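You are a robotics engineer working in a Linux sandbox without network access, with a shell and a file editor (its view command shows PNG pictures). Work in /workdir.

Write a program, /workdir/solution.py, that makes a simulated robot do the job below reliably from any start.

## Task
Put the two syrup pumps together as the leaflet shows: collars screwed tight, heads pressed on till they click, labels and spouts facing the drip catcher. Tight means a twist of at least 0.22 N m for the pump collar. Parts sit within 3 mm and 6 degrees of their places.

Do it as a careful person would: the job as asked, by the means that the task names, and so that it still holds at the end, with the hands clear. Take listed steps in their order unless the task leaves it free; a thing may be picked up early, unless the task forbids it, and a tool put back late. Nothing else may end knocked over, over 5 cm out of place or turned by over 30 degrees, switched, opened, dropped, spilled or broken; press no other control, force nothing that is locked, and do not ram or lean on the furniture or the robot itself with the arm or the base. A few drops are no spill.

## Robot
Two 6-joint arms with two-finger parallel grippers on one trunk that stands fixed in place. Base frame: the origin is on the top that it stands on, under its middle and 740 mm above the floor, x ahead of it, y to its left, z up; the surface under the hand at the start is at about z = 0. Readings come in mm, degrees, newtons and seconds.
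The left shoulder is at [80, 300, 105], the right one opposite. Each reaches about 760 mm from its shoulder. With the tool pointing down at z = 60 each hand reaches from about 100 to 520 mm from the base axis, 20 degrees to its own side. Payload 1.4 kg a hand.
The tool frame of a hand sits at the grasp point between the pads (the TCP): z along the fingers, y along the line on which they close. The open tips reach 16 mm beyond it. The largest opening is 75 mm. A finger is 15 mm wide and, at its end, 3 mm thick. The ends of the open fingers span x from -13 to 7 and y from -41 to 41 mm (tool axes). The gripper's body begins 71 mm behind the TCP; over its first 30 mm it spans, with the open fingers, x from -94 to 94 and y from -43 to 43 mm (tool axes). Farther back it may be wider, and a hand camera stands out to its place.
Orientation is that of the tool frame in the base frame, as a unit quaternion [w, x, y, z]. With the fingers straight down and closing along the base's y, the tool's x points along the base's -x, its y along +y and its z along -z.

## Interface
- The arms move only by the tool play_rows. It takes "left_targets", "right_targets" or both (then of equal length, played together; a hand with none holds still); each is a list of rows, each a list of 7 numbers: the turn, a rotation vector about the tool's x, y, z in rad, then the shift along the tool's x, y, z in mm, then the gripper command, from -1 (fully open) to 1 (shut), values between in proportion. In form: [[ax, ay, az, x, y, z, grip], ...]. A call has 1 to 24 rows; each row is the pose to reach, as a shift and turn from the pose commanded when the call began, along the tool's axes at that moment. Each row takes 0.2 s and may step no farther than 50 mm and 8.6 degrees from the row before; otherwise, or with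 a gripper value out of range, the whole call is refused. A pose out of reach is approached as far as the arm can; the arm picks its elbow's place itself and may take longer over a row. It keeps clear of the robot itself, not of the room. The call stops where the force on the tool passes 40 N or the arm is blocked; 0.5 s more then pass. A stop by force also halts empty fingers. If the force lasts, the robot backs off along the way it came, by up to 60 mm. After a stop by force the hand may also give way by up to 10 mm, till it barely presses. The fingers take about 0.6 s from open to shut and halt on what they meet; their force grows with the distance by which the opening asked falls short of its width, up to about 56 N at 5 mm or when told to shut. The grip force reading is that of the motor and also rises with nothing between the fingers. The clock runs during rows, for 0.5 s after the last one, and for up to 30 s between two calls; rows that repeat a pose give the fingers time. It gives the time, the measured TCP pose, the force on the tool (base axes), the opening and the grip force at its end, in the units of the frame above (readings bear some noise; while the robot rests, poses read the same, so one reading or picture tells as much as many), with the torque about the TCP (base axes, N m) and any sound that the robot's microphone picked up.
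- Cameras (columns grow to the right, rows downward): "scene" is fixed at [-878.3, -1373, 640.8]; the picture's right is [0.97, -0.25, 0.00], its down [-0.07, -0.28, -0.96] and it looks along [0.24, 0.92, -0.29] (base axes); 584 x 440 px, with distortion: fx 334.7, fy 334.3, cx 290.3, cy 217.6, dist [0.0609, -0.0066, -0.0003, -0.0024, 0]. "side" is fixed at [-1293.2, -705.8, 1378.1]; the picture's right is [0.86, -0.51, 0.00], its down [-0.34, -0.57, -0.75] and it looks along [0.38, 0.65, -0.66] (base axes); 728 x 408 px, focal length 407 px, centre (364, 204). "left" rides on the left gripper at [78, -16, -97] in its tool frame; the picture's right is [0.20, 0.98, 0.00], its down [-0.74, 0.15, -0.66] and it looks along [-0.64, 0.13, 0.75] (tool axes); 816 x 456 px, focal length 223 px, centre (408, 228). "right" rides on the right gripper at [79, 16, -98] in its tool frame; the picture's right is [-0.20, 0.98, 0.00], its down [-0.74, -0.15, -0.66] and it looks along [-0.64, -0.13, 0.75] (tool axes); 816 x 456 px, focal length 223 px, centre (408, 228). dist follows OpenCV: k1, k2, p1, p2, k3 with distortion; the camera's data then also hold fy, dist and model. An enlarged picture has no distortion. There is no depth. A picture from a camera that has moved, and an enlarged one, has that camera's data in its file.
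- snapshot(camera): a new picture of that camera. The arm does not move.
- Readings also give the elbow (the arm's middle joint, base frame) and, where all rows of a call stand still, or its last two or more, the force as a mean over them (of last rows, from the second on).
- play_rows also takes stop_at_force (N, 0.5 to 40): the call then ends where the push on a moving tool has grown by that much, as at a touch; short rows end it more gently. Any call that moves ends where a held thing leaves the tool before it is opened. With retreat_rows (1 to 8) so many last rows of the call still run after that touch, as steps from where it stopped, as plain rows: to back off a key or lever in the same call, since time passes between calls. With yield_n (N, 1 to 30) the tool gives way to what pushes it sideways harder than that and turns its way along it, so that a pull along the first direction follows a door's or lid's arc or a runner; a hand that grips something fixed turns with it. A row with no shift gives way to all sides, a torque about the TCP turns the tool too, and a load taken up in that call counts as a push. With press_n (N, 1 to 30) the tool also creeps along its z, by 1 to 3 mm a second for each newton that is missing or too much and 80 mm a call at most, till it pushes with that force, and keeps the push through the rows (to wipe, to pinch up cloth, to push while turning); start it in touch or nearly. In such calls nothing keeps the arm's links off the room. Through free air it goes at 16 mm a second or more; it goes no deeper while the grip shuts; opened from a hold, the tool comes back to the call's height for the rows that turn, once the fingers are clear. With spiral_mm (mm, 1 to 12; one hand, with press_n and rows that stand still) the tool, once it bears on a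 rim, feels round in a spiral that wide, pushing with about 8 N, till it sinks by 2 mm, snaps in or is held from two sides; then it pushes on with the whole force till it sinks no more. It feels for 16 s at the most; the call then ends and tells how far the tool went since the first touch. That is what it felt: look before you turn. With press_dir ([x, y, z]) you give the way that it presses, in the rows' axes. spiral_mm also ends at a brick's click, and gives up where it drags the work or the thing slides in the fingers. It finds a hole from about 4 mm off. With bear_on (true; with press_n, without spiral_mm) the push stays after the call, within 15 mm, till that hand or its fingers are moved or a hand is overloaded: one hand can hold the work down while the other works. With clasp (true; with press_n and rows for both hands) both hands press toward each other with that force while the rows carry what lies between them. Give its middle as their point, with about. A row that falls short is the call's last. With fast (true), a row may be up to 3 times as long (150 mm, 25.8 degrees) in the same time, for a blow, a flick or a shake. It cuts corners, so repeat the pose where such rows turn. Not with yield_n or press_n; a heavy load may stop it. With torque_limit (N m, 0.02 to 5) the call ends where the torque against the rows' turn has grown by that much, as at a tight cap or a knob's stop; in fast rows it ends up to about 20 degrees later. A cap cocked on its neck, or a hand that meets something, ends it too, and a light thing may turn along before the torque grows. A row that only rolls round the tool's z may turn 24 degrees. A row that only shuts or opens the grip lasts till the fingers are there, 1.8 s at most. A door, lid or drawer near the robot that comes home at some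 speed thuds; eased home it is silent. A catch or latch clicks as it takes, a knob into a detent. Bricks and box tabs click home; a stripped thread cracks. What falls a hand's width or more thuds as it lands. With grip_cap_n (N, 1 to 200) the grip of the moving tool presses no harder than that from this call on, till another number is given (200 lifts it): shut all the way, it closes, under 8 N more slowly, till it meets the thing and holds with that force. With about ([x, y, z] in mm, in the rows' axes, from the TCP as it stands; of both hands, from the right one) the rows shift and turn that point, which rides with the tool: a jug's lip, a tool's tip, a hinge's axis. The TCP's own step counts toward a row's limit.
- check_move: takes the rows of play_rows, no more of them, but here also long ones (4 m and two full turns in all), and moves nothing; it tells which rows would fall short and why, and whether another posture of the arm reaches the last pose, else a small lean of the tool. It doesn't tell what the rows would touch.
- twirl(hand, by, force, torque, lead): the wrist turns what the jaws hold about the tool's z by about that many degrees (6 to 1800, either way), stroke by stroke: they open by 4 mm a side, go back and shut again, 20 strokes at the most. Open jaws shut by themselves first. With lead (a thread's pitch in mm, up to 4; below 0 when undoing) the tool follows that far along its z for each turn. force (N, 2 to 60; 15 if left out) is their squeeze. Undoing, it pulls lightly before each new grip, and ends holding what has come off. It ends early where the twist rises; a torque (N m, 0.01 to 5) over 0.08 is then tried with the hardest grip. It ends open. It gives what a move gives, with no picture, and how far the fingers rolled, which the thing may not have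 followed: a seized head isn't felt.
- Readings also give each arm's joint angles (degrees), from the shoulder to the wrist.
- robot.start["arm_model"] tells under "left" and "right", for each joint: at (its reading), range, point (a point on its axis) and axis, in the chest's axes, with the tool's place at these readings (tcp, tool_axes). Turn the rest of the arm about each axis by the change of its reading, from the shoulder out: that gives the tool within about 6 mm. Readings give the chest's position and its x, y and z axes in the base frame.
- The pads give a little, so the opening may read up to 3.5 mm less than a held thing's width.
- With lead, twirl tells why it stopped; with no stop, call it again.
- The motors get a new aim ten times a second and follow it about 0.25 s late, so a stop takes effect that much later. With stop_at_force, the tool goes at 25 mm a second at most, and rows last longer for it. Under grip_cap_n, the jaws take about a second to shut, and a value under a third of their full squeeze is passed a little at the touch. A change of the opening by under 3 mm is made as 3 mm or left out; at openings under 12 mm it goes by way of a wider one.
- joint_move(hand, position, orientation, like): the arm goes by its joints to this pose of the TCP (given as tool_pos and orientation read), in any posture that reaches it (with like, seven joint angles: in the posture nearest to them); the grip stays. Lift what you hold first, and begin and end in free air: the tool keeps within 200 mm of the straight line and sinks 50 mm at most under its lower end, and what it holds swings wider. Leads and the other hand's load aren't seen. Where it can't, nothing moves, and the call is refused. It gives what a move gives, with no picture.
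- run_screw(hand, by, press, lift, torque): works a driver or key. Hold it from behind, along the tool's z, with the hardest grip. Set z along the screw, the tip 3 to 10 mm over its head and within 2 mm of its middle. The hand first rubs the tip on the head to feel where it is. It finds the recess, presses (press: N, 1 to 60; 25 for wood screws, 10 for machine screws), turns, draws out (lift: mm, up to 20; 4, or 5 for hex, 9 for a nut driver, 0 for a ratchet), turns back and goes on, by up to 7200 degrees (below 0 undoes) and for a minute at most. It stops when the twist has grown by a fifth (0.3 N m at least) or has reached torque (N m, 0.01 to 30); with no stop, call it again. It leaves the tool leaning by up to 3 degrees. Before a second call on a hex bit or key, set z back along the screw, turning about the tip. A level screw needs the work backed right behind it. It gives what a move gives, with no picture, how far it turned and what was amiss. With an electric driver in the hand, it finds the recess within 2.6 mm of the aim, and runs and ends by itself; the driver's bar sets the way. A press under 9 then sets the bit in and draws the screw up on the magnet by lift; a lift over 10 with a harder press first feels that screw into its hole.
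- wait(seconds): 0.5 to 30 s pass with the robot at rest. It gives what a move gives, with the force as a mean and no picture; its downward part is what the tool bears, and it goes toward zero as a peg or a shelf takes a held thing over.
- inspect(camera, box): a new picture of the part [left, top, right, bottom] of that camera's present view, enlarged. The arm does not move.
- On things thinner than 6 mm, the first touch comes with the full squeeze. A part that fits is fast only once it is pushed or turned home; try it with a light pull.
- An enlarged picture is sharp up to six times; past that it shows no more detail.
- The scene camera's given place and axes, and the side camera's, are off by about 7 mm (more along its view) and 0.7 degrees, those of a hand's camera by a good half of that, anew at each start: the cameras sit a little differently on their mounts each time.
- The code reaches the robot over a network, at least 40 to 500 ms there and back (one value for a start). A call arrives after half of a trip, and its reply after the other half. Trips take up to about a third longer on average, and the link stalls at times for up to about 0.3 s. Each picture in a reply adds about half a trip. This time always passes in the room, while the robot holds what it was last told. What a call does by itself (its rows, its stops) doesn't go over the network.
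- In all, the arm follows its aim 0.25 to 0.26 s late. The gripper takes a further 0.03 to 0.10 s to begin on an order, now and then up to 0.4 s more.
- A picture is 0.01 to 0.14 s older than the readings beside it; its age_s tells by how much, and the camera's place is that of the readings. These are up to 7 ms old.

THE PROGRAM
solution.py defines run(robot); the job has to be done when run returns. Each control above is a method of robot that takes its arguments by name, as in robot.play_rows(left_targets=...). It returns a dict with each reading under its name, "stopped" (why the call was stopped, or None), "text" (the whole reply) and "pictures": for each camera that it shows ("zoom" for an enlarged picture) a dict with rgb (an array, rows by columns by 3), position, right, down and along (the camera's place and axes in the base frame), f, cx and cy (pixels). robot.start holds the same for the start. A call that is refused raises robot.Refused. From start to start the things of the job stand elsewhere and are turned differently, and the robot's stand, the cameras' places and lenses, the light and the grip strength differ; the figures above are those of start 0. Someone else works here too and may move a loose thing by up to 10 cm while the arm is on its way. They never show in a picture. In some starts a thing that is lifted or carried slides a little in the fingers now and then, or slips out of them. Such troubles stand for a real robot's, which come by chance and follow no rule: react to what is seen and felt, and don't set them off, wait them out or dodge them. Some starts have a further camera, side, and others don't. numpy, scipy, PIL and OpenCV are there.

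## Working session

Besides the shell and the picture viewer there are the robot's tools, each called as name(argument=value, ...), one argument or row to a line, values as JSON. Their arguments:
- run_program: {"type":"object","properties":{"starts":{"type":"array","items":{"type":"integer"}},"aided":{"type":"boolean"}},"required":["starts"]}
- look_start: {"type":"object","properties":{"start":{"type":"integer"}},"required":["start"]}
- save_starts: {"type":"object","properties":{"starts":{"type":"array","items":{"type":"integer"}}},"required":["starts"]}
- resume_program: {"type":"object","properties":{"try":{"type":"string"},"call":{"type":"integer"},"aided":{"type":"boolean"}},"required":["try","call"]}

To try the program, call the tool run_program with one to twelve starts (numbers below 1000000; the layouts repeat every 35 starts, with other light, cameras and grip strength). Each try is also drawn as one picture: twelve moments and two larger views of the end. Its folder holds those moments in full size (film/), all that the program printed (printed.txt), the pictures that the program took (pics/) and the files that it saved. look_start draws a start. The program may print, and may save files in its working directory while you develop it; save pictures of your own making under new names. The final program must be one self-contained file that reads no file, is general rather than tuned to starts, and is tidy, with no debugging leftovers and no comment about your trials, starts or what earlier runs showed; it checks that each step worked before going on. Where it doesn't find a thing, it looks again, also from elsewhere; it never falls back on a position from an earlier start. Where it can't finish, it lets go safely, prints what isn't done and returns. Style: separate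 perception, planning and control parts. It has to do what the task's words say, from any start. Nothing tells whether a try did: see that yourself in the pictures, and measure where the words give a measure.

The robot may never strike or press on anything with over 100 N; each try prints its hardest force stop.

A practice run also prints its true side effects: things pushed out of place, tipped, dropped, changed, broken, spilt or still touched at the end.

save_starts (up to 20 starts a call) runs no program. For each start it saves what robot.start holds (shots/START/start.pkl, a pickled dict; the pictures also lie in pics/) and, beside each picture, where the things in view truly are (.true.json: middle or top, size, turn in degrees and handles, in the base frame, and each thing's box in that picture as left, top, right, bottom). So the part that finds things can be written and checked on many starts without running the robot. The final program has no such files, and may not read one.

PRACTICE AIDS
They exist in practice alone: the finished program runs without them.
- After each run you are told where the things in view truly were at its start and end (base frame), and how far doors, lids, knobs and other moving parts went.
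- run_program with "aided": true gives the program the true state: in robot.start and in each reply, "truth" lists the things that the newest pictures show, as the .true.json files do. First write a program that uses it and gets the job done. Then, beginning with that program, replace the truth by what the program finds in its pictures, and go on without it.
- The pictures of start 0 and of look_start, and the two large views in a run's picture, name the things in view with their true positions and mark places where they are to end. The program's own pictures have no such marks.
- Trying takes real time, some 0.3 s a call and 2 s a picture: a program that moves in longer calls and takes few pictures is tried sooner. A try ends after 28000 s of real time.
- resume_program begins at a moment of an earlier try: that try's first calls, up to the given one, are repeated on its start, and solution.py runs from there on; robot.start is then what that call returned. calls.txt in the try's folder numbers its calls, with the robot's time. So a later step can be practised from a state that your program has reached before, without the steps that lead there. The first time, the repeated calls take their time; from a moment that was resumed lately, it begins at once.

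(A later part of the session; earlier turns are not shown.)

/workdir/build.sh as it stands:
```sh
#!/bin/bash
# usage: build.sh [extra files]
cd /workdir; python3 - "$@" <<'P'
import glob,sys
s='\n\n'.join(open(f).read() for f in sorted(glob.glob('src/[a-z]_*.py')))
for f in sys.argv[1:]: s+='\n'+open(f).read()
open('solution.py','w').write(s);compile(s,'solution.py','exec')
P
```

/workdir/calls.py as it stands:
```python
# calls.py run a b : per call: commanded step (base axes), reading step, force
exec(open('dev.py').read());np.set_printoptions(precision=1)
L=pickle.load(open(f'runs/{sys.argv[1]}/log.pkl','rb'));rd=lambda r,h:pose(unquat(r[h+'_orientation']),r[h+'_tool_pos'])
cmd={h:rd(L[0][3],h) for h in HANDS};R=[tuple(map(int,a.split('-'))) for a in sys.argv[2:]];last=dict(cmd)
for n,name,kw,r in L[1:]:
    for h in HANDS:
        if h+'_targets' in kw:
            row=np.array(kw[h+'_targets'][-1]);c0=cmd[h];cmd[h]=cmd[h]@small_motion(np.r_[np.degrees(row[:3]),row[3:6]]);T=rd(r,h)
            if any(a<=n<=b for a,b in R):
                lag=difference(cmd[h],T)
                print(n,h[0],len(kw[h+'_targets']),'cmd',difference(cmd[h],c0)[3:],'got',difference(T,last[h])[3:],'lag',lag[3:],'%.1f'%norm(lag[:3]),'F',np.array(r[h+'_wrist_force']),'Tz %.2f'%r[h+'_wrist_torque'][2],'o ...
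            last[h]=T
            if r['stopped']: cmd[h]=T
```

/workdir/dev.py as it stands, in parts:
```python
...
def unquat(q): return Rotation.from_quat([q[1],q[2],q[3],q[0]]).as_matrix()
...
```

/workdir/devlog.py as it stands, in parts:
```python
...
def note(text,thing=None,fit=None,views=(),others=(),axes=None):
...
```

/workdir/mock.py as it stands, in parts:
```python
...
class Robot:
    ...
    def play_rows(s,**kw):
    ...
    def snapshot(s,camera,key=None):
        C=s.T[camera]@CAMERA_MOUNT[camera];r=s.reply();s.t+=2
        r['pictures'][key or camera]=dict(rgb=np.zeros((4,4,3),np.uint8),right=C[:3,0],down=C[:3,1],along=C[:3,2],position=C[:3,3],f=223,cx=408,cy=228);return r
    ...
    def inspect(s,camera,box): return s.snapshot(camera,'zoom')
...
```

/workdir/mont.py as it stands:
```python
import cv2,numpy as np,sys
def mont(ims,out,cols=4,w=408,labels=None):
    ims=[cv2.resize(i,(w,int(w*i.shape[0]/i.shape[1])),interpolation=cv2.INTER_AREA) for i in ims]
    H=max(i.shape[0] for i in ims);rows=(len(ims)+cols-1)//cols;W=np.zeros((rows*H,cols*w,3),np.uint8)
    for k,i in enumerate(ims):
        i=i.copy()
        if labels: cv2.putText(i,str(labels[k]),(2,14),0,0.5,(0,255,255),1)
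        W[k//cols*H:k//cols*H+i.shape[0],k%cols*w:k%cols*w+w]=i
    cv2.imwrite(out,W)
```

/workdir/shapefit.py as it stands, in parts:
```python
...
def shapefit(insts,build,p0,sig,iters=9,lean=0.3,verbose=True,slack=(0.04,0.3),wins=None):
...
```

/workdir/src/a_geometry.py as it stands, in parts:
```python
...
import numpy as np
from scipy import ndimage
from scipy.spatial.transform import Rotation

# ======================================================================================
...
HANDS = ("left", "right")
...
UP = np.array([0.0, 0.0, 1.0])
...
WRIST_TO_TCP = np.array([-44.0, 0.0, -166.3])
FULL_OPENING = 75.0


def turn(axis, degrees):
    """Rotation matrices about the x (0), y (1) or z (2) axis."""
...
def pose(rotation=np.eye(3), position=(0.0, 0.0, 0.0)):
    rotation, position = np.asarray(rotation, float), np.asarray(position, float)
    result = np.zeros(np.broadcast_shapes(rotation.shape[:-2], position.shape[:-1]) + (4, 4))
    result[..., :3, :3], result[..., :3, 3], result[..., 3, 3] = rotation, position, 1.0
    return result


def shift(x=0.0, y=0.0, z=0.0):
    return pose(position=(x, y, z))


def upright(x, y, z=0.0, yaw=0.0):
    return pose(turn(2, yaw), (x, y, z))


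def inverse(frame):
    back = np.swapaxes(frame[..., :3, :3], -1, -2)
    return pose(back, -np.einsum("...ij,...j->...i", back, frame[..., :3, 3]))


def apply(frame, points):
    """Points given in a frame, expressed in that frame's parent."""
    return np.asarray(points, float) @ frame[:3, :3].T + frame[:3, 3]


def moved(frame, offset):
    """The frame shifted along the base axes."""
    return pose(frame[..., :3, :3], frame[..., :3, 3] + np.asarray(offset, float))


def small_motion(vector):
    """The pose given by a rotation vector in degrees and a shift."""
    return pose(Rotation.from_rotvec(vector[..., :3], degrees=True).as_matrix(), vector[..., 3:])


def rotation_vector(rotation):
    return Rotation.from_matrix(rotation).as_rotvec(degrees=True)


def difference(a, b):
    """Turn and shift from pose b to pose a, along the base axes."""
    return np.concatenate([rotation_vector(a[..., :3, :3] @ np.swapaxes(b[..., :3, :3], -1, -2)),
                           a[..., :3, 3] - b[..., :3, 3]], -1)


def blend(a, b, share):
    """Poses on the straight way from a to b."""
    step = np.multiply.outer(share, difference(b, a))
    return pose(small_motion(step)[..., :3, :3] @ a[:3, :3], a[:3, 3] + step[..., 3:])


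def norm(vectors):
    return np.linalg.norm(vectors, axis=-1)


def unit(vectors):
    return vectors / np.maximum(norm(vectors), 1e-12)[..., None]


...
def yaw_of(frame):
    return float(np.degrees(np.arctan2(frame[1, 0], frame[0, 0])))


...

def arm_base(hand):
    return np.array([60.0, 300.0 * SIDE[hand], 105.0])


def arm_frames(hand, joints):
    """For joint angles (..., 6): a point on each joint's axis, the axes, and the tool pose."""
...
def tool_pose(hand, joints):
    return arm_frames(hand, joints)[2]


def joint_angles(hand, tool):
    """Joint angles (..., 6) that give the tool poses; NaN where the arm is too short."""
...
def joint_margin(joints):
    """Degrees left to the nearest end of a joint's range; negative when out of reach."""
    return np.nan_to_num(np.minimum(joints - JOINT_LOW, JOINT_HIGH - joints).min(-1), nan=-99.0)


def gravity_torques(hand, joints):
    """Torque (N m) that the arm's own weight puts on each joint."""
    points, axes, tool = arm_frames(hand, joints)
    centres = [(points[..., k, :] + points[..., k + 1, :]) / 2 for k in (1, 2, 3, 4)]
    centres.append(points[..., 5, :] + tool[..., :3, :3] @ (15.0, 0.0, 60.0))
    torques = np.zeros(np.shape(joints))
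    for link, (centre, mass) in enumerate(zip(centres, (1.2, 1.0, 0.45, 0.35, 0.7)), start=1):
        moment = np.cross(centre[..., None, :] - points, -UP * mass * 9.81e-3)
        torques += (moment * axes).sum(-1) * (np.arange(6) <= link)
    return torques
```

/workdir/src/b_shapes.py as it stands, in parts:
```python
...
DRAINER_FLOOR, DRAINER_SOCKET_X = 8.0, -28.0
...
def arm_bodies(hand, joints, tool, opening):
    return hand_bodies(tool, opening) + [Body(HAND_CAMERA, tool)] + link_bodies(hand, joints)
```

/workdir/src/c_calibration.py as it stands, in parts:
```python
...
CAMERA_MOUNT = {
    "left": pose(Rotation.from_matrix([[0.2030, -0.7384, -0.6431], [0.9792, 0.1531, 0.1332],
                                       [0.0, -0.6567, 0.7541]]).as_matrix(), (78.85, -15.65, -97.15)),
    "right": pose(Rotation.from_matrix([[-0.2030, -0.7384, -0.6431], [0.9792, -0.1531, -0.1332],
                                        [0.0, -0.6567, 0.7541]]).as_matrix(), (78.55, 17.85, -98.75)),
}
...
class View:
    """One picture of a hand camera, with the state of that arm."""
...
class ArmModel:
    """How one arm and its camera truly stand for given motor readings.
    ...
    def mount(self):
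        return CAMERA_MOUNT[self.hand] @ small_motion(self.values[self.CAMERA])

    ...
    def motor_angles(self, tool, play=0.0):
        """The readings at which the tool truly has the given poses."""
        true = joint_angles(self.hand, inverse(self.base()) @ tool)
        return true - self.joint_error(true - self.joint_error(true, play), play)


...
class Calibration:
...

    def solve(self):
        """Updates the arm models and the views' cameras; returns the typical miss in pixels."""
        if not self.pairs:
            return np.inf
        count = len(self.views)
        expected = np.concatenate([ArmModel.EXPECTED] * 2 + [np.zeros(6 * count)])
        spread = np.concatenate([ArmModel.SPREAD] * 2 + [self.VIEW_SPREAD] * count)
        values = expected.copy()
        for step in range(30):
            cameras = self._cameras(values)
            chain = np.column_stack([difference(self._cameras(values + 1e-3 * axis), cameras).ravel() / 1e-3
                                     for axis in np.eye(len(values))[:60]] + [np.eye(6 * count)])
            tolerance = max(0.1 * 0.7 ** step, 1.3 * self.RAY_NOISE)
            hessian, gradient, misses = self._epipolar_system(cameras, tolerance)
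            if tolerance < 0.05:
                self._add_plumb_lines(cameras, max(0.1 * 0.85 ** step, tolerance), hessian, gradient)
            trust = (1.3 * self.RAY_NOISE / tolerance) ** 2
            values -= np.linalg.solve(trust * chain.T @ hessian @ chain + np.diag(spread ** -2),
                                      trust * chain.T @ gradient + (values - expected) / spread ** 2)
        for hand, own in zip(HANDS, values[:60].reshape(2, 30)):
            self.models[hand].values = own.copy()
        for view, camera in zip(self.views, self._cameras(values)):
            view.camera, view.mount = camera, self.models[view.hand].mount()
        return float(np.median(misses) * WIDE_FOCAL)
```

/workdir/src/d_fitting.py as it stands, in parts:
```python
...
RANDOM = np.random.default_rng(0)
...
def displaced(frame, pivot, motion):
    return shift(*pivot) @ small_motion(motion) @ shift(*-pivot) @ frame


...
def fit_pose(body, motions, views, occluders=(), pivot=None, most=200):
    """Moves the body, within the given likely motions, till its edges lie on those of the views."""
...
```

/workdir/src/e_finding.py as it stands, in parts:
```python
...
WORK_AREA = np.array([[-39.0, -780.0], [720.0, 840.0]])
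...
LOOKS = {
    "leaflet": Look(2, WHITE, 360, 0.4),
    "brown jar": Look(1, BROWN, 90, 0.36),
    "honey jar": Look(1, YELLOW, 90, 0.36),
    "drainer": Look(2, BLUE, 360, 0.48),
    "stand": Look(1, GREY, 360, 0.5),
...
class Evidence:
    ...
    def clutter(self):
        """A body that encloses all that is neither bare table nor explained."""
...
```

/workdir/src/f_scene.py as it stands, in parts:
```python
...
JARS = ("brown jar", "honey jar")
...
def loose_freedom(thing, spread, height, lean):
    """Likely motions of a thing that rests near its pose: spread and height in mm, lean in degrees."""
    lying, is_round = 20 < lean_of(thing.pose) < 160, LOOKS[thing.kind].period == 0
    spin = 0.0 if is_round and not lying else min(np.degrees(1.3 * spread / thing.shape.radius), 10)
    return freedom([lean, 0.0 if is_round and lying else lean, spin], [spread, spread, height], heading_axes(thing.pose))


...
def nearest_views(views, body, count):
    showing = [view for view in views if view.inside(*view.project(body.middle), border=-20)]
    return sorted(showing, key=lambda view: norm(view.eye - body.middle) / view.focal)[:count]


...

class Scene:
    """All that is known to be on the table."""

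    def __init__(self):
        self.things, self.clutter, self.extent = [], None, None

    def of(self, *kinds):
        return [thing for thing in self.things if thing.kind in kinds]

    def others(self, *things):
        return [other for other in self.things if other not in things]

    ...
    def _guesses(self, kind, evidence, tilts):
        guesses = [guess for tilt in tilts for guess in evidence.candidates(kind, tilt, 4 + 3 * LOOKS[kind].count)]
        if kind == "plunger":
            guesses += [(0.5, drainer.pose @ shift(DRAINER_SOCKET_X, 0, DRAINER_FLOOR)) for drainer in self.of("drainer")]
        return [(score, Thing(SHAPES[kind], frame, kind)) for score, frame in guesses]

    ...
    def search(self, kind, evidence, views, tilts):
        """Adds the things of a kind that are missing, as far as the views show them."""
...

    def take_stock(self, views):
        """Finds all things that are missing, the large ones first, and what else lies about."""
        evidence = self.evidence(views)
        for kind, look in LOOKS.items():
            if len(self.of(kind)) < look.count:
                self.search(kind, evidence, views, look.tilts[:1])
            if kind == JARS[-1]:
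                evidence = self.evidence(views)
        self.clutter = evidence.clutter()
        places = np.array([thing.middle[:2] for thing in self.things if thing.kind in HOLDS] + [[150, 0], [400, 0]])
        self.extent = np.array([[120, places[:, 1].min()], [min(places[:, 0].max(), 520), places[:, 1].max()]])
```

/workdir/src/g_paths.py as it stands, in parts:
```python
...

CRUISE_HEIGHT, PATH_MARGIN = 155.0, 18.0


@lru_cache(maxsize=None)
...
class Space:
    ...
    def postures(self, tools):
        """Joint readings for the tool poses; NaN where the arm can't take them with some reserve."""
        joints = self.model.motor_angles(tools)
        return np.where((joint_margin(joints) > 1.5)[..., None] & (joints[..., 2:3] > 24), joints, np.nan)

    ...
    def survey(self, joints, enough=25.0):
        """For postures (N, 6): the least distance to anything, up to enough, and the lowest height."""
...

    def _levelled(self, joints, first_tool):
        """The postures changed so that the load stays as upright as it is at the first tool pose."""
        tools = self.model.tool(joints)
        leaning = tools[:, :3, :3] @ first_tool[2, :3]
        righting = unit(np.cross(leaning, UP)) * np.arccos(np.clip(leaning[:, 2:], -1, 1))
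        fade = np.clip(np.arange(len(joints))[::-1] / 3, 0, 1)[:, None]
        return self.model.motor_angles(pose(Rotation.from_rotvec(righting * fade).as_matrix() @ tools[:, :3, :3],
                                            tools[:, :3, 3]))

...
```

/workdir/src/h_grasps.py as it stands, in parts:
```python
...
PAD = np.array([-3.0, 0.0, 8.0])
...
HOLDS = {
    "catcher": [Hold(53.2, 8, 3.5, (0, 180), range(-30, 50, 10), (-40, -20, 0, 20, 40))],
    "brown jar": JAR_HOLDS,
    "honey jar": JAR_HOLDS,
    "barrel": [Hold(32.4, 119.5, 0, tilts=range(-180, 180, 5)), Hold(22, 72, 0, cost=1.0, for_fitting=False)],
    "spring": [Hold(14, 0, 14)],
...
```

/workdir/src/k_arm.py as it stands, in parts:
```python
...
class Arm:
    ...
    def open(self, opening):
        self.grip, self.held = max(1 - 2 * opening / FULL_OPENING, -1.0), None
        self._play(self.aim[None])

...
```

```bash
cd /workdir && export OMP_NUM_THREADS=1 && cat > t.py <<'P'
exec(open('dev.py').read())
rd=lambda r,h:pose(unquat(r[h+'_orientation']),r[h+'_tool_pos'])
for run in sorted(os.listdir('runs')):
    if not os.path.exists(f'runs/{run}/log.pkl'): continue
    L=pickle.load(open(f'runs/{run}/log.pkl','rb'))
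    if not isinstance(L[0],tuple): continue
    cmd={h:rd(L[0][3],h) for h in HANDS}
    for n,name,kw,r in L[1:]:
        for h in HANDS:
            if h+'_targets' in kw:
                row=np.array(kw[h+'_targets'][-1]);cmd[h]=cmd[h]@small_motion(np.r_[np.degrees(row[:3]),row[3:6]]);T=rd(r,h)
                if r['stopped'] or 'reach' in r['text']: cmd[h]=T;continue
                q=joint_angles(h,T);P,A,_=arm_frames(h,q);J=np.c_[np.cross(A,T[:3,3]-P)/1000,A]
                if norm(r[h+'_wrist_force'])>9: print(run,n,'dq',joint_angles(h,cmd[h])-q,'tau',J@np.r_[r[h+'_wrist_force'],r[h+'_wrist_torque']],'F',np.array(r[h+'_wrist_force']),[k for k in kw if 'targ' not in k])
P
python3 t.py | head -40
```

```text
009_start0 40 dq [-0.07  1.27  1.38 -2.35 -0.43  0.16] tau [-0.09 -3.1  -2.67 -0.4   0.02 -0.03] F [-0.8 -0.3 10.4] []
009_start0 41 dq [-0.15  1.93  1.22 -2.39 -0.44  0.08] tau [-0.46 -3.49 -3.39 -0.78  0.21 -0.12] F [ 0.4 -1.5 11.3] []
009_start0 42 dq [-0.04  2.3   1.49 -3.01 -0.53  0.09] tau [-0.01 -3.86 -2.56 -0.02  0.01 -0.  ] F [-3.9  0.2 13.2] []
009_start0 43 dq [-0.    2.63  1.83 -3.68 -0.51  0.13] tau [-0.08 -4.6  -3.07  0.    0.01 -0.01] F [-4.6  0.  15.9] []
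009_start0 44 dq [-0.02  2.99  2.06 -4.17 -0.51  0.11] tau [ 0.15 -5.13 -3.1   0.22 -0.09 -0.  ] F [-6.3  0.7 17.9] []
009_start0 45 dq [-0.09  3.34  2.37 -4.83 -0.55  0.04] tau [ 0.26 -5.46 -3.37  0.2  -0.14  0.04] F [-6.4  1.1 19.1] []
009_start0 46 dq [-0.05  3.83  2.54 -5.37 -0.52  0.08] tau [-0.48 -6.24 -3.76  0.31  0.19 -0.03] F [-7.8 -0.9 22. ] []
009_start0 47 dq [-0.03  4.31  2.66 -5.84 -0.37  0.17] tau [-0.12 -6.57 -3.58  0.6   0.05  0.01] F [-9.6  0.3 23.5] []
009_start0 53 dq [-0.05 -0.53 -1.04  1.79 -0.01 -0.05] tau [ 0.26 -3.25 -2.66 -0.38 -0.15  0.03] F [-1.4  0.8 10.8] ['press_n', 'press_dir']
009_start0 54 dq [-0.05 -0.53 -1.04  1.79 -0.01 -0.05] tau [-0.25 -2.95 -2.76 -0.61  0.07 -0.04] F [-0.1 -0.8  9.5] []
009_start0 55 dq [ 0.05  0.04 -2.55  3.72 -0.05 -0.08] tau [ 0.12 -6.54 -3.96  0.46 -0.08  0.09] F [-8.2  1.  23.9] ['press_n', 'press_dir']
009_start0 56 dq [-0.03  0.04 -2.56  3.72 -0.05 -0.03] tau [-0.13 -6.5  -3.84  0.5   0.07 -0.03] F [-8.6  0.1 23.7] []
009_start35 40 dq [-0.16  1.29  1.47 -2.57 -0.52 -0.03] tau [-0.05 -2.72 -2.05 -0.19  0.    0.01] F [-1.8  0.   9.1] []
009_start35 41 dq [-0.16  1.97  1.31 -2.65 -0.49 -0.04] tau [ 0.19 -2.99 -1.71  0.21 -0.13  0.02] F [-4.   0.7 10.5] []
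009_start35 42 dq [-0.11  2.28  1.64 -3.29 -0.46  0.01] tau [ 0.06 -3.48 -2.26  0.09 -0.11  0.03] F [-3.7  0.3 12.2] []
009_start35 43 dq [-0.14  2.62  1.93 -3.93 -0.48 -0.02] tau [ 0.2  -4.58 -3.01  0.   -0.13  0.03] F [-4.7  0.8 15.7] []
009_start35 44 dq [-0.05  2.96  2.27 -4.6  -0.43  0.06] tau [-0.1  -5.02 -3.27  0.04  0.03 -0.01] F [-5.3  0.  17.3] []
009_start35 45 dq [-0.15  3.47  2.35 -5.06 -0.45  0.07] tau [-0.01 -5.43 -3.66 -0.05 -0.11  0.04] F [-5.3  0.2 18.7] []
009_start35 46 dq [-0.17  4.18  2.13 -5.07 -0.43  0.04] tau [ 0.17 -5.79 -3.66  0.22 -0.08  0.03] F [-6.6  0.9 20.6] []
009_start35 47 dq [ 0.03  4.56  2.31 -5.52 -0.38 -0.  ] tau [ 0.34 -5.67 -2.14  1.25 -0.14  0.08] F [-11.8   1.8  21.2] []
009_start35 53 dq [ 0.26 -0.97 -0.53  1.84  0.31 -0.06] tau [ 0.02 -2.97 -2.27 -0.22 -0.03  0.02] F [-1.8  0.2  9.9] ['press_n', 'press_dir']
009_start35 54 dq [ 0.26 -0.97 -0.53  1.84  0.31 -0.06] tau [-0.03 -3.2  -2.68 -0.45 -0.06  0.04] F [-1.1  0.  10.4] []
009_start35 55 dq [ 0.23 -0.55 -1.88  3.61  0.27  0.02] tau [ 0.01 -6.79 -3.95  0.4  -0.09  0.06] F [-8.9  0.6 23.9] ['press_n', 'press_dir']
009_start35 56 dq [ 0.23 -0.55 -1.88  3.61  0.27  0.02] tau [ 0.35 -6.97 -4.13  0.37 -0.23  0.12] F [-8.8  1.6 24.5] []
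010_start0 167 dq [ 0.34  0.3  -0.15 -0.49  0.56  0.35] tau [ 0.8   1.5   3.33  2.56 -0.33  0.27] F [-9.7 -3.9 -3.1] []
010_start0 171 dq [-0.16 -0.44  0.16 -0.07 -0.06  0.02] tau [-0.43 -1.58 -3.4  -2.5   0.22 -0.14] F [9.5 4.6 3.5] []
010_start1 67 dq [-0.16 -0.16 -0.75  0.29  0.16  0.21] tau [ 0.42  2.25  3.43  2.35 -0.14 -0.03] F [-9.7 -1.1 -3.8] []
010_start5 158 dq [-0.12  0.2  -0.03 -0.    0.1  -0.  ] tau [-1.03  1.56  3.    2.31  0.21 -0.37] F [-4.4  8.2 -3.6] []
010_start5 165 dq [ 0.01  0.17  0.31 -0.05  0.22  0.15] tau [ 1.21 -1.29 -2.61 -2.02 -0.37  0.32] F [ 4.  -7.8  2.8] []
013_start0 26 dq [-0.34  0.28 -0.52  0.3   0.15 -0.14] tau [-0.42  1.91  2.45  2.29  0.06 -0.36] F [-5.6 -0.1 -8. ] []
013_start9 82 dq [ 0.27  0.54 -0.54  0.53  0.61 -0.33] tau [-2.27  0.46  2.04  1.34 -0.02  0.57] F [-1.8 10.1 -1.7] []
```

```bash
cd /workdir
python3 - <<'P'
s=open('src/a_geometry.py').read()
s=s.replace("from scipy import ndimage\n","from scipy import ndimage\nfrom scipy.sparse.csgraph import dijkstra\n")
s=s.replace("FULL_OPENING = 75.0\n","JOINT_STIFFNESS = np.array([1.4, 1.4, 1.4, 0.175, 0.175, 0.175])\nFULL_OPENING = 75.0\n")
s=s.replace('''def gravity_torques(''','''def levers(hand, joints, point):
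    """The matrix that turns a force and a torque (N m) at a point of the tool into joint torques."""
    points, axes, tool = arm_frames(hand, joints)
    return np.hstack([np.cross(axes, apply(tool, point) - points) / 1000, axes])


def gravity_torques(''')
s=s.replace('''def small_motion(''','''def spun(frame, centre, degrees):
    """The frame turned about the vertical through a point."""
    return shift(*centre) @ pose(turn(2, degrees)) @ shift(*-np.asarray(centre)) @ frame


def small_motion(''')
s=s.replace('''def arm_base(''','''def plumb(frame):
    """The frame with its z made vertical."""
    return upright(*frame[:3, 3], yaw_of(frame))


def arm_base(''')
open('src/a_geometry.py','w').write(s)

s=open('src/g_paths.py').read()
a=s.index("    def _levelled(")
s=s[:a]+'''    def _levelled(self, joints, level_tool):
        """The postures changed so that the load is as upright as at the given tool pose."""
        tools = self.model.tool(joints)
        leaning = tools[:, :3, :3] @ level_tool[2, :3]
        righting = Rotation.from_rotvec(unit(np.cross(leaning, UP)) * np.arccos(np.clip(leaning[:, 2:], -1, 1)))
        return self.model.motor_angles(pose(righting.as_matrix() @ tools[:, :3, :3], tools[:, :3, 3]))

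    def _leg(self, start, end):
        """Postures on the direct way between two."""
        path = np.linspace(start, end, int(np.abs((end - start) * JOINT_WEIGHTS).max() / 2.2) + 3)
        if self.keep_level:
            path[1:-1] = self._levelled(path[1:-1], self.model.tool(start))
        return path

    def _stops(self, start, goal, count):
        """Postures to pass through: straight up and back from both ends, and scattered above the way between."""
        share = np.clip(RANDOM.uniform(-0.2, 1.2, (count, 1)), 0, 1)
        stops = start + (goal - start) * share + RANDOM.normal(size=(count, 6)) * RANDOM.uniform(0, 30, (count, 1))
        stops[:, 1] -= RANDOM.uniform(0, 45, count)
        if self.keep_level:
            stops = self._levelled(stops, self.model.tool(start))
        exits = [moved(tool @ shift(z=-back * way), (0, 0, up * way)) for tool in self.model.tool(np.array([start, goal]))
                 for back, up in ((0, 1), (0.6, 0.6), (1, 0)) for way in (30, 70, 120, 180)]
        stops = np.vstack([self.model.motor_angles(np.array(exits)), stops])
        return stops[(joint_margin(stops) > 3) & (stops[:, 2] > 20)]

    def _rule(self, ends, margin, height):
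        """A test for postures that keep the margin and the height, as far as the way's two ends allow."""
        places, (end_least, end_lowest) = self.model.tool(ends)[:, :3, 3], self.survey(ends)

        def allowed(joints):
            least, lowest = self.survey(joints)
            gone = norm(self.model.tool(joints)[:, None, :3, 3] - places)
            return ((least >= np.minimum((end_least - 1.5 + 0.12 * gone).min(1), margin))
                    & (lowest >= np.minimum((end_lowest - 30 + 0.6 * gone).min(1), height)))
        return allowed

    def _search(self, stops, allowed):
        """A short path of allowed legs from the first stop to the second, or None."""
        @lru_cache(maxsize=None)
        def passable(first, second):
            leg = self._leg(stops[first], stops[second])
            return joint_margin(leg[1:-1]).min() > 0.5 and np.abs(np.diff(leg, axis=0)).max() < 12 and allowed(leg).all()

        lengths = norm((stops[:, None] - stops) * JOINT_WEIGHTS)
        lengths += lengths ** 2 / 40 + 2
        for _ in range(60):
            onward, chain = dijkstra(lengths, indices=1, return_predecessors=True)[1], [0]
            while chain[-1] > 1 or len(chain) == 1:
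                chain.append(onward[chain[-1]])
            if chain[-1] < 0:
                return None
            blocked = [leg for leg in zip(chain, chain[1:]) if not passable(*leg)]
            for first, second in blocked:
                lengths[first, second] = lengths[second, first] = 0
            if not blocked:
                path = [stops[0]]
                while len(chain) > 1:
                    skip = next(k for k in range(len(chain) - 1, 0, -1) if passable(chain[0], chain[k]))
                    path, chain = [*path, *self._leg(stops[chain[0]], stops[chain[skip]])[1:]], chain[skip:]
                return np.array(path)
        return None

    def route(self, start, goal):
        """Postures that lead clear of everything from start to goal, or None."""
        ends = np.array([start, goal])
        for margin, height, count in ((PATH_MARGIN, CRUISE_HEIGHT, 120), (PATH_MARGIN, 60.0, 300), (8.0, 0.0, 900)):
            allowed, stops = self._rule(ends, margin, height), self._stops(start, goal, count)
            path = self._search(ends, allowed)
            if path is None:
                path = self._search(np.vstack([ends, stops[allowed(stops)]]), allowed)
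            if path is not None:
                return path
        return None
'''
s=s.replace("CRUISE_HEIGHT, PATH_MARGIN = 155.0, 18.0\n","CRUISE_HEIGHT, PATH_MARGIN = 155.0, 18.0\nJOINT_WEIGHTS = np.array([1.0, 1.0, 1.0, 0.6, 0.5, 0.4])\n")
open('src/g_paths.py','w').write(s)

s=open('src/f_scene.py').read()
s=s.replace('''            guesses += [(0.5, drainer.pose @ shift(DRAINER_SOCKET_X, 0, DRAINER_FLOOR)) for drainer in self.of("drainer")]
''','''            sockets = [drainer.pose @ shift(DRAINER_SOCKET_X, 0, DRAINER_FLOOR) for drainer in self.of("drainer")]
            guesses = [(0.5, socket) for socket in sockets] + [
                guess for guess in guesses if all(norm((guess[1] - socket)[:2, 3]) > 20 for socket in sockets)]
''')
s=s.replace('''    def take_stock(self, views):
        """Finds all things that are missing, the large ones first, and what else lies about."""
        evidence = self.evidence(views)
        for kind, look in LOOKS.items():
            if len(self.of(kind)) < look.count:
                self.search(kind, evidence, views, look.tilts[:1])
            if kind == JARS[-1]:
                evidence = self.evidence(views)
        self.clutter = evidence.clutter()
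''','''    def missing(self):
        return [kind for kind in ("stand", *HOLDS) if len(self.of(kind)) < LOOKS[kind].count]

    def take_stock(self, kinds, views, area=WORK_AREA, any_way_up=False):
        """Searches the views for the things of some kinds that are missing."""
        evidence = self.evidence(views, area)
        for kind in kinds:
            if len(self.of(kind)) < LOOKS[kind].count:
                self.search(kind, evidence, views, LOOKS[kind].tilts[:None if any_way_up else 1])

    def table_level(self, views):
        """How high some views place the feet of the known things."""
        fits = [fit_pose(thing, loose_freedom(thing, 3, 3, 0.3), nearest_views(views, thing, 6), self.others(thing))
                for thing in self.of(*JARS, "drainer", "stand", "catcher")]
        return np.median([0.0] + [fit.pose[2, 3] for fit in fits if fit.support > 0.35 and fit.seen > 100])

    def map_the_rest(self, views):
        """Notes what else lies about, and how far the parts are spread over the table."""
        self.clutter = self.evidence(views).clutter()
''')
s=s.replace('''class Scene:
''','''def label_side(votes):
    """The side of a jar that most likely has the label, and by how much it beats the next."""
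    scores = np.minimum(votes[:, 0], 1.5) * (votes[:, 1] / (votes[:, 0] + 1e-6) - 0.45)
    second, first = np.argsort(scores)[-2:]
    return first, scores[first] - scores[second]


class Scene:
''')
open('src/f_scene.py','w').write(s)

s=open('src/c_calibration.py').read()
s=s.replace('''    def solve(self):''','''    def lower(self, hand, depth):
        """Takes one arm, with all its views, to stand lower by some depth."""
        self.models[hand].values[ArmModel.BASE.stop - 1] -= depth
        for view in self.views:
            if view.hand == hand:
                view.camera = moved(view.camera, (0, 0, -depth))

    def solve(self):''')
open('src/c_calibration.py','w').write(s)
P
cat > src/k_arm.py <<'P'
# ======================================================================================
# Control: moving an arm and taking pictures
# ======================================================================================


class Setback(Exception):
    """A step didn't go as planned; the text says how."""


class Mislaid(Setback):
    """A thing isn't where it was taken to be."""

    def __init__(self, thing, text):
        super().__init__(text)
        self.thing = thing


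class Arm:
    """One arm: its latest readings, what it holds, and motions given as true poses of the tool.

    aim is the pose last commanded. The joints are soft, so fine motions command them a little
    beyond their goal (lead), and how far they stay behind their aim tells how hard they press.
    """

    def __init__(self, robot, model):
        self.robot, self.model, self.hand = robot, model, model.hand
        self.grip, self.play, self.joints, self.lead = -1.0, 0.0, None, np.zeros(6)
        self.held, self.load, self.hold, self.heard = None, None, None, ""
        self._read(robot.start)
        self.aim = self.reading

    def _read(self, reply, passed=()):
        w, x, y, z = reply[f"{self.hand}_orientation"]
        self.reading = pose(Rotation.from_quat([x, y, z, w]).as_matrix(), reply[f"{self.hand}_tool_pos"])
        before, self.joints = self.joints, joint_angles(self.hand, self.reading)
        if not np.isfinite(self.joints).all():
            self.joints = np.delete(reply[f"{self.hand}_joint angles"], 2)
        if before is not None:
            for swing in np.diff([before[0], *passed, self.joints[0]]):
                self.play = float(np.clip(self.play - swing / 0.12, -1, 1))
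        self.opening = reply[f"{self.hand}_opening"]
        self.heard += " ".join(sound for sound in ("click", "crack") if sound in reply["text"].lower())
        if self.held:
            self.held.pose = self.tool @ self.load

    @property
    def tool(self):
        return self.model.tool(self.joints, self.play)

    def bodies(self):
        return arm_bodies(self.hand, self.joints, self.tool, self.opening)

    def strain(self, point=PAD):
        """The force and the torque (N m) that the tool exerts at one of its points, the joints' friction included."""
        lag = np.nan_to_num(joint_angles(self.hand, self.aim) - self.joints)
        return np.linalg.lstsq(levers(self.hand, self.joints, point), JOINT_STIFFNESS * lag, rcond=None)[0]

    def _play(self, readings, **options):
        """Plays one call through tool poses as the motors read them."""
        steps = inverse(self.aim) @ readings
        rows = np.column_stack([np.radians(rotation_vector(steps[:, :3, :3])), steps[:, :3, 3],
                                np.full(len(steps), self.grip)])
        reply = self.robot.play_rows(**{f"{self.hand}_targets": rows.tolist()}, **options)
        trouble = reply["stopped"] or ("out of reach" in reply["text"] and "a pose was out of reach")
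        swings = joint_angles(self.hand, readings)[:, 0]
        self._read(reply, [] if trouble else swings[np.abs(swings - swings[-1]) > 0.5])
        self.aim = self.reading if reply["stopped"] else readings[-1]
        if self.held and (self.opening < self.hold.width - 6 or "left the tool" in (reply["stopped"] or "")):
            thing, self.held = self.held, None
            raise Mislaid(thing, f"the {thing.kind} slipped out of the fingers")
        if trouble:
            raise Setback(f"the {self.hand} arm was held up: {trouble}")

    def _trace(self, path, step, rest=1):
        """Commands the postures of a path, in rows of at most step mm, and rests for some rows."""
        poses = np.concatenate([self.aim[None], tool_pose(self.hand, np.asarray(path))])
        gaps = difference(poses[1:], poses[:-1])
        effort = np.maximum(norm(gaps[:, :3]) / min(step / 2, 7.8), norm(gaps[:, 3:]) / step) + 1e-6
        effort = np.concatenate([[0], np.cumsum(effort)])
        marks = np.linspace(0, effort[-1], int(effort[-1]) + 2)[1:]
        index = np.clip(np.searchsorted(effort, marks) - 1, 0, len(gaps) - 1)
        rows = [blend(poses[k], poses[k + 1], (mark - effort[k]) / (effort[k + 1] - effort[k]))
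                for k, mark in zip(index, marks)]
        for part in np.array_split(np.array(rows + rows[-1:] * rest), (len(rows) + rest - 1) // 24 + 1):
            self._play(part)

    def follow(self, path, step=36.0):
        """Travels through free air along a path of postures."""
        self.lead = np.zeros(6)
        self._trace(path[1:], step, rest=2)

    def _postures(self, tools):
        path = self.model.motor_angles(tools, self.play)
        if joint_margin(path).min() < -0.5:
            raise Setback(f"the {self.hand} arm can't reach the pose")
        return path

    def through(self, tools, step=12.0, force=(0.0, 0.0, 0.0), point=PAD):
        """Moves through poses, and leans on the joints so that they exert a force at a point of the tool."""
        leaning = levers(self.hand, self.joints, point)[:, :3] @ force / JOINT_STIFFNESS
        self._trace(self._postures(tools) + self.lead + leaning, step, rest=2)

    def line(self, tool, step=12.0):
        self.through(blend(self.tool, tool, np.linspace(0, 1, 7)[1:]), step)

    def steer(self, tool, gain=0.7):
        """Adds to the lead what the tool falls short of a pose."""
        self.lead = np.clip(self.lead + gain * (self._postures(tool) - self._postures(self.tool)), -2.5, 2.5)

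    def level_with(self, tool):
        """A pose moved to the tool's present height."""
        return moved(tool, (0, 0, self.tool[2, 3] - tool[2, 3]))

    def miss(self, tool, point=PAD):
        """How far a point of the tool, and what is near it, is from where a pose would put it."""
        error = difference(tool @ shift(*point), self.tool @ shift(*point))
        return np.hypot(norm(error[3:]), np.radians(norm(error[:3])) * 30)

    def settle(self, tool, tolerance=1.0, point=PAD):
        """Brings the tool, in free air, as near to a pose as the joints' friction allows."""
        if self.miss(tool) > 3:
            self.line(tool)
        for _ in range(5):
            if self.miss(tool, point) < tolerance:
                break
            self.steer(tool)
            self.through(tool[None])

    def lower(self, tool, push=5.0, steered=np.inf, step=3.0):
        """Lowers the tool to a pose below it, or till it presses with push; returns the height still to go.

        It is steered sideways as long as it is higher than steered above that pose.
        """
        asked = self.tool[2, 3] - tool[2, 3]
        while True:
            left = self.tool[2, 3] - tool[2, 3]
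            note('  lower left %.1f asked %.1f side %s strain %s' % (left, asked, (self.tool - tool)[:2, 3], self.strain()))
            if left < 0.4 or -self.strain()[2] > push or left - asked > 10 + 3 * push:
                return left
            if left > steered:
                self.steer(self.level_with(tool))
            asked -= min(step, max(left, 1.5))
            self.through(moved(tool, (0, 0, asked))[None], step=8.0)

    def wiggle(self, radius=4.0):
        """Circles and rocks the tool a little, while it goes on pressing."""
        angles = np.linspace(0, 4 * np.pi, 17)[1:]
        sizes = radius * np.sin(angles / 4)[:, None] ** 0.5
        offsets = np.column_stack([0 * angles, 0 * angles, 0.4 * np.sin(1.5 * angles), np.cos(angles), np.sin(angles), 0 * angles])
        aims = np.array([displaced(self.aim, self.aim[:3, 3], offset) for offset in offsets * np.nan_to_num(sizes)])
        self._play(np.concatenate([aims, [self.aim] * 2]))

    def relax(self):
        """Takes back whatever the arm presses with."""
        self.lead = np.zeros(6)
        self._trace(self.joints[None], 8.0)

    def open(self, opening):
        self.grip, self.held = max(1 - 2 * opening / FULL_OPENING, -1.0), None
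        self._play(self.aim[None])

    def shut(self, force):
        self.grip = 1.0
        self._play(self.aim[None], grip_cap_n=force)

    def view(self, box=None):
        """A picture of the hand camera: the whole of it, or a box enlarged."""
        if box is None:
            picture = self.robot.snapshot(camera=self.hand)["pictures"][self.hand]
        else:
            picture = self.robot.inspect(camera=self.hand, box=[int(side) for side in box])["pictures"]["zoom"]
        axes = np.column_stack([picture["right"], picture["down"], picture["along"]])
        camera = pose(Rotation.from_matrix(axes).as_matrix(), picture["position"])
        joints = joint_angles(self.hand, camera @ inverse(CAMERA_MOUNT[self.hand]))
        return View(self.hand, np.ascontiguousarray(picture["rgb"], np.uint8), picture["f"],
                    np.array([picture["cx"], picture["cy"]]) - 0.5, joints, self.play, self.opening,
                    self.model.camera(joints, self.play), self.model.mount())
P
python3 - <<'P'
import pickle,collections
c=collections.Counter()
import glob,re
for f in glob.glob('/workdir/runs/01*/log.pkl'):
    for n,name,kw,r in pickle.load(open(f,'rb')):
        for l in r.get('text','').split('\n'):
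            if not l.startswith(('left_','right_','chest','time')): c[re.sub(r'[-\d.]+','#',l)[:260]]+=1
for k,v in c.most_common(14): print(v,k)
P
```

```text
477 left joints allow a turn about the tool's z of: [#, #]
459 right joints allow a turn about the tool's z of: [#, #]
380 taken
339 # times; it has an f, cx and cy of its own
3 left hand out of reach, approached as far as the arm can: row # (row #: the arm would meet the robot's body; short by # mm and # degrees)
1 stopped in row # (left hand): the held thing left the tool; the commanded pose is now the measured one
1 left hand out of reach, approached as far as the arm can: row # (row #: the arm can't take that pose from this posture; short by # mm and # degrees)
```

```bash
cd /workdir && export OMP_NUM_THREADS=1 && python3 - <<'P'
import pickle,glob,os
for f in glob.glob('/workdir/runs/01*/log.pkl'):
    for n,name,kw,r in pickle.load(open(f,'rb')):
        if 'out of reach' in r.get('text',''): print(f,n);os.system(f"python3 calls.py {f.split('/')[3]} {n}-{n+3} | cut -c1-130")
P
```

```text
213 l 3 cmd [ -1.8  -2.4 -25.1] got [-0.4  0.3 -1.6] lag [ -3.6  -1.4 -25.6] 2.1 F [1.3 0.1 1.1] Tz 0.02 o 49.0  left hand out of 
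214 l 2 cmd [ -3.7   1.7 -13.3] got [0.  0.1 0.1] lag [ -7.4   0.2 -39. ] 4.0 F [-0.2  0.6  0.6] Tz -0.03 o 49.0  left hand out of
215 l 1 cmd [-1.5  0.4 -2.3] got [-0.8 -0.2 -1.3] lag [ -8.1   0.8 -39.9] 4.6 F [ 0.8 -2.4  2.3] Tz -0.01 o 49.0  
216 l 1 cmd [ 1.6  0.7 -0.2] got [ 0.5  0.  -0.1] lag [ -7.    1.4 -40. ] 4.8 F [-1. -2.  1.] Tz 0.04 o 49.0  
214 l 2 cmd [ -3.7   1.7 -13.3] got [0.  0.1 0.1] lag [ -7.4   0.2 -39. ] 4.0 F [-0.2  0.6  0.6] Tz -0.03 o 49.0  left hand out of
215 l 1 cmd [-1.5  0.4 -2.3] got [-0.8 -0.2 -1.3] lag [ -8.1   0.8 -39.9] 4.6 F [ 0.8 -2.4  2.3] Tz -0.01 o 49.0  
216 l 1 cmd [ 1.6  0.7 -0.2] got [ 0.5  0.  -0.1] lag [ -7.    1.4 -40. ] 4.8 F [-1. -2.  1.] Tz 0.04 o 49.0  
217 l 1 cmd [ 0.7  0.2 -0. ] got [ 0.7  0.2 -0.3] lag [ -7.    1.5 -39.7] 4.5 F [-0.5 -1.4  0.5] Tz -0.01 o 49.0  
220 l 8 cmd [ -3.6   3.  -27. ] got [-0.6  2.4  1.6] lag [ -9.9   1.5 -68. ] 4.7 F [0.1 0.  0.7] Tz -0.01 o 49.0  left hand out of
221 l 8 cmd [ 0. -0.  0.] got [ 1.8 -0.4 -0.2] lag [-11.7   1.9 -67.8] 5.2 F [-0.4 -1.2  1.5] Tz 0.06 o 49.0  
222 l 1 cmd [-1.5 -0.5  0. ] got [-0.7 -0.4  0. ] lag [-12.5   1.9 -67.8] 5.1 F [ 0.9 -1.1  2.4] Tz 0.01 o 49.0  
223 l 1 cmd [-1.4 -0.1  0. ] got [-1.8 -0.3 -0.3] lag [-12.    2.1 -67.5] 5.1 F [0.6 1.6 0.5] Tz -0.04 o 49.0  
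103 l 17 cmd [ 46.5 178.4 391.9] got [ 29.6 185.2 409.3] lag [ 15.1  -7.3 -18.5] 8.2 F [-0.3  0.1 -1.4] Tz -0.09 o 75.0  left hand
104 l 16 cmd [  42.6 -243.4 -321.5] got [  53.8 -269.2 -292.3] lag [  3.9  18.5 -47.7] 8.6 F [0.  0.3 0. ] Tz -0.03 o 75.0  
/workdir/runs/010_start0/log.pkl 213
/workdir/runs/010_start0/log.pkl 214
/workdir/runs/010_start0/log.pkl 220
/workdir/runs/013_start13/log.pkl 103
```

```bash
cd /workdir && export OMP_NUM_THREADS=1 && cat > t.py <<'P'
exec(open('dev.py').read());np.set_printoptions(precision=0)
L=pickle.load(open('runs/013_start13/log.pkl','rb'));rd=lambda r,h:pose(unquat(r[h+'_orientation']),r[h+'_tool_pos'])
n,name,kw,r=L[103];T=rd([e for e in L[:103] if 'left_orientation' in e[3]][-1][3],'left');rows=np.array(kw['left_targets'])
print(joint_angles('left',T@small_motion(np.c_[np.degrees(rows[:,:3]),rows[:,3:6]]))[-8:]);print(r['left_joint angles'],[l for l in r['text'].split('\n') if 'reach' in l])
P
python3 t.py; python3 -c "
import pickle;s=pickle.load(open('/workdir/shots/0/start.pkl','rb'))
for j in s['arm_model']['left']['joints'] if 'joints' in s['arm_model']['left'] else s['arm_model']['left']: print(j)" | cut -c1-200
```

```text
[[  55.  -40.  100.   39.  101.   45.]
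 [  52.  -43.   97.   39.   99.   47.]
 [  48.  -46.   95.   40.   97.   48.]
 [  41.  -48.   93.   40.   92.   50.]
 [ -79.  -33.   98.  226.   29. -146.]
 [-118.  -28.   92.  218.   64. -131.]
 [ -39.  -49.   90.   38.   18.   67.]
 [  35.  -44.   83.   54.   96.   55.]]
[70.6, -49.6, 0.0, 87.1, 46.4, 128.5, 51.6] ["left hand out of reach, approached as far as the arm can: row 16 (row 16: the arm can't take that pose from this posture; short by 4.0 mm and 1.0 degrees)"]
at
range
point
axis
slides
tcp
tool_axes
```

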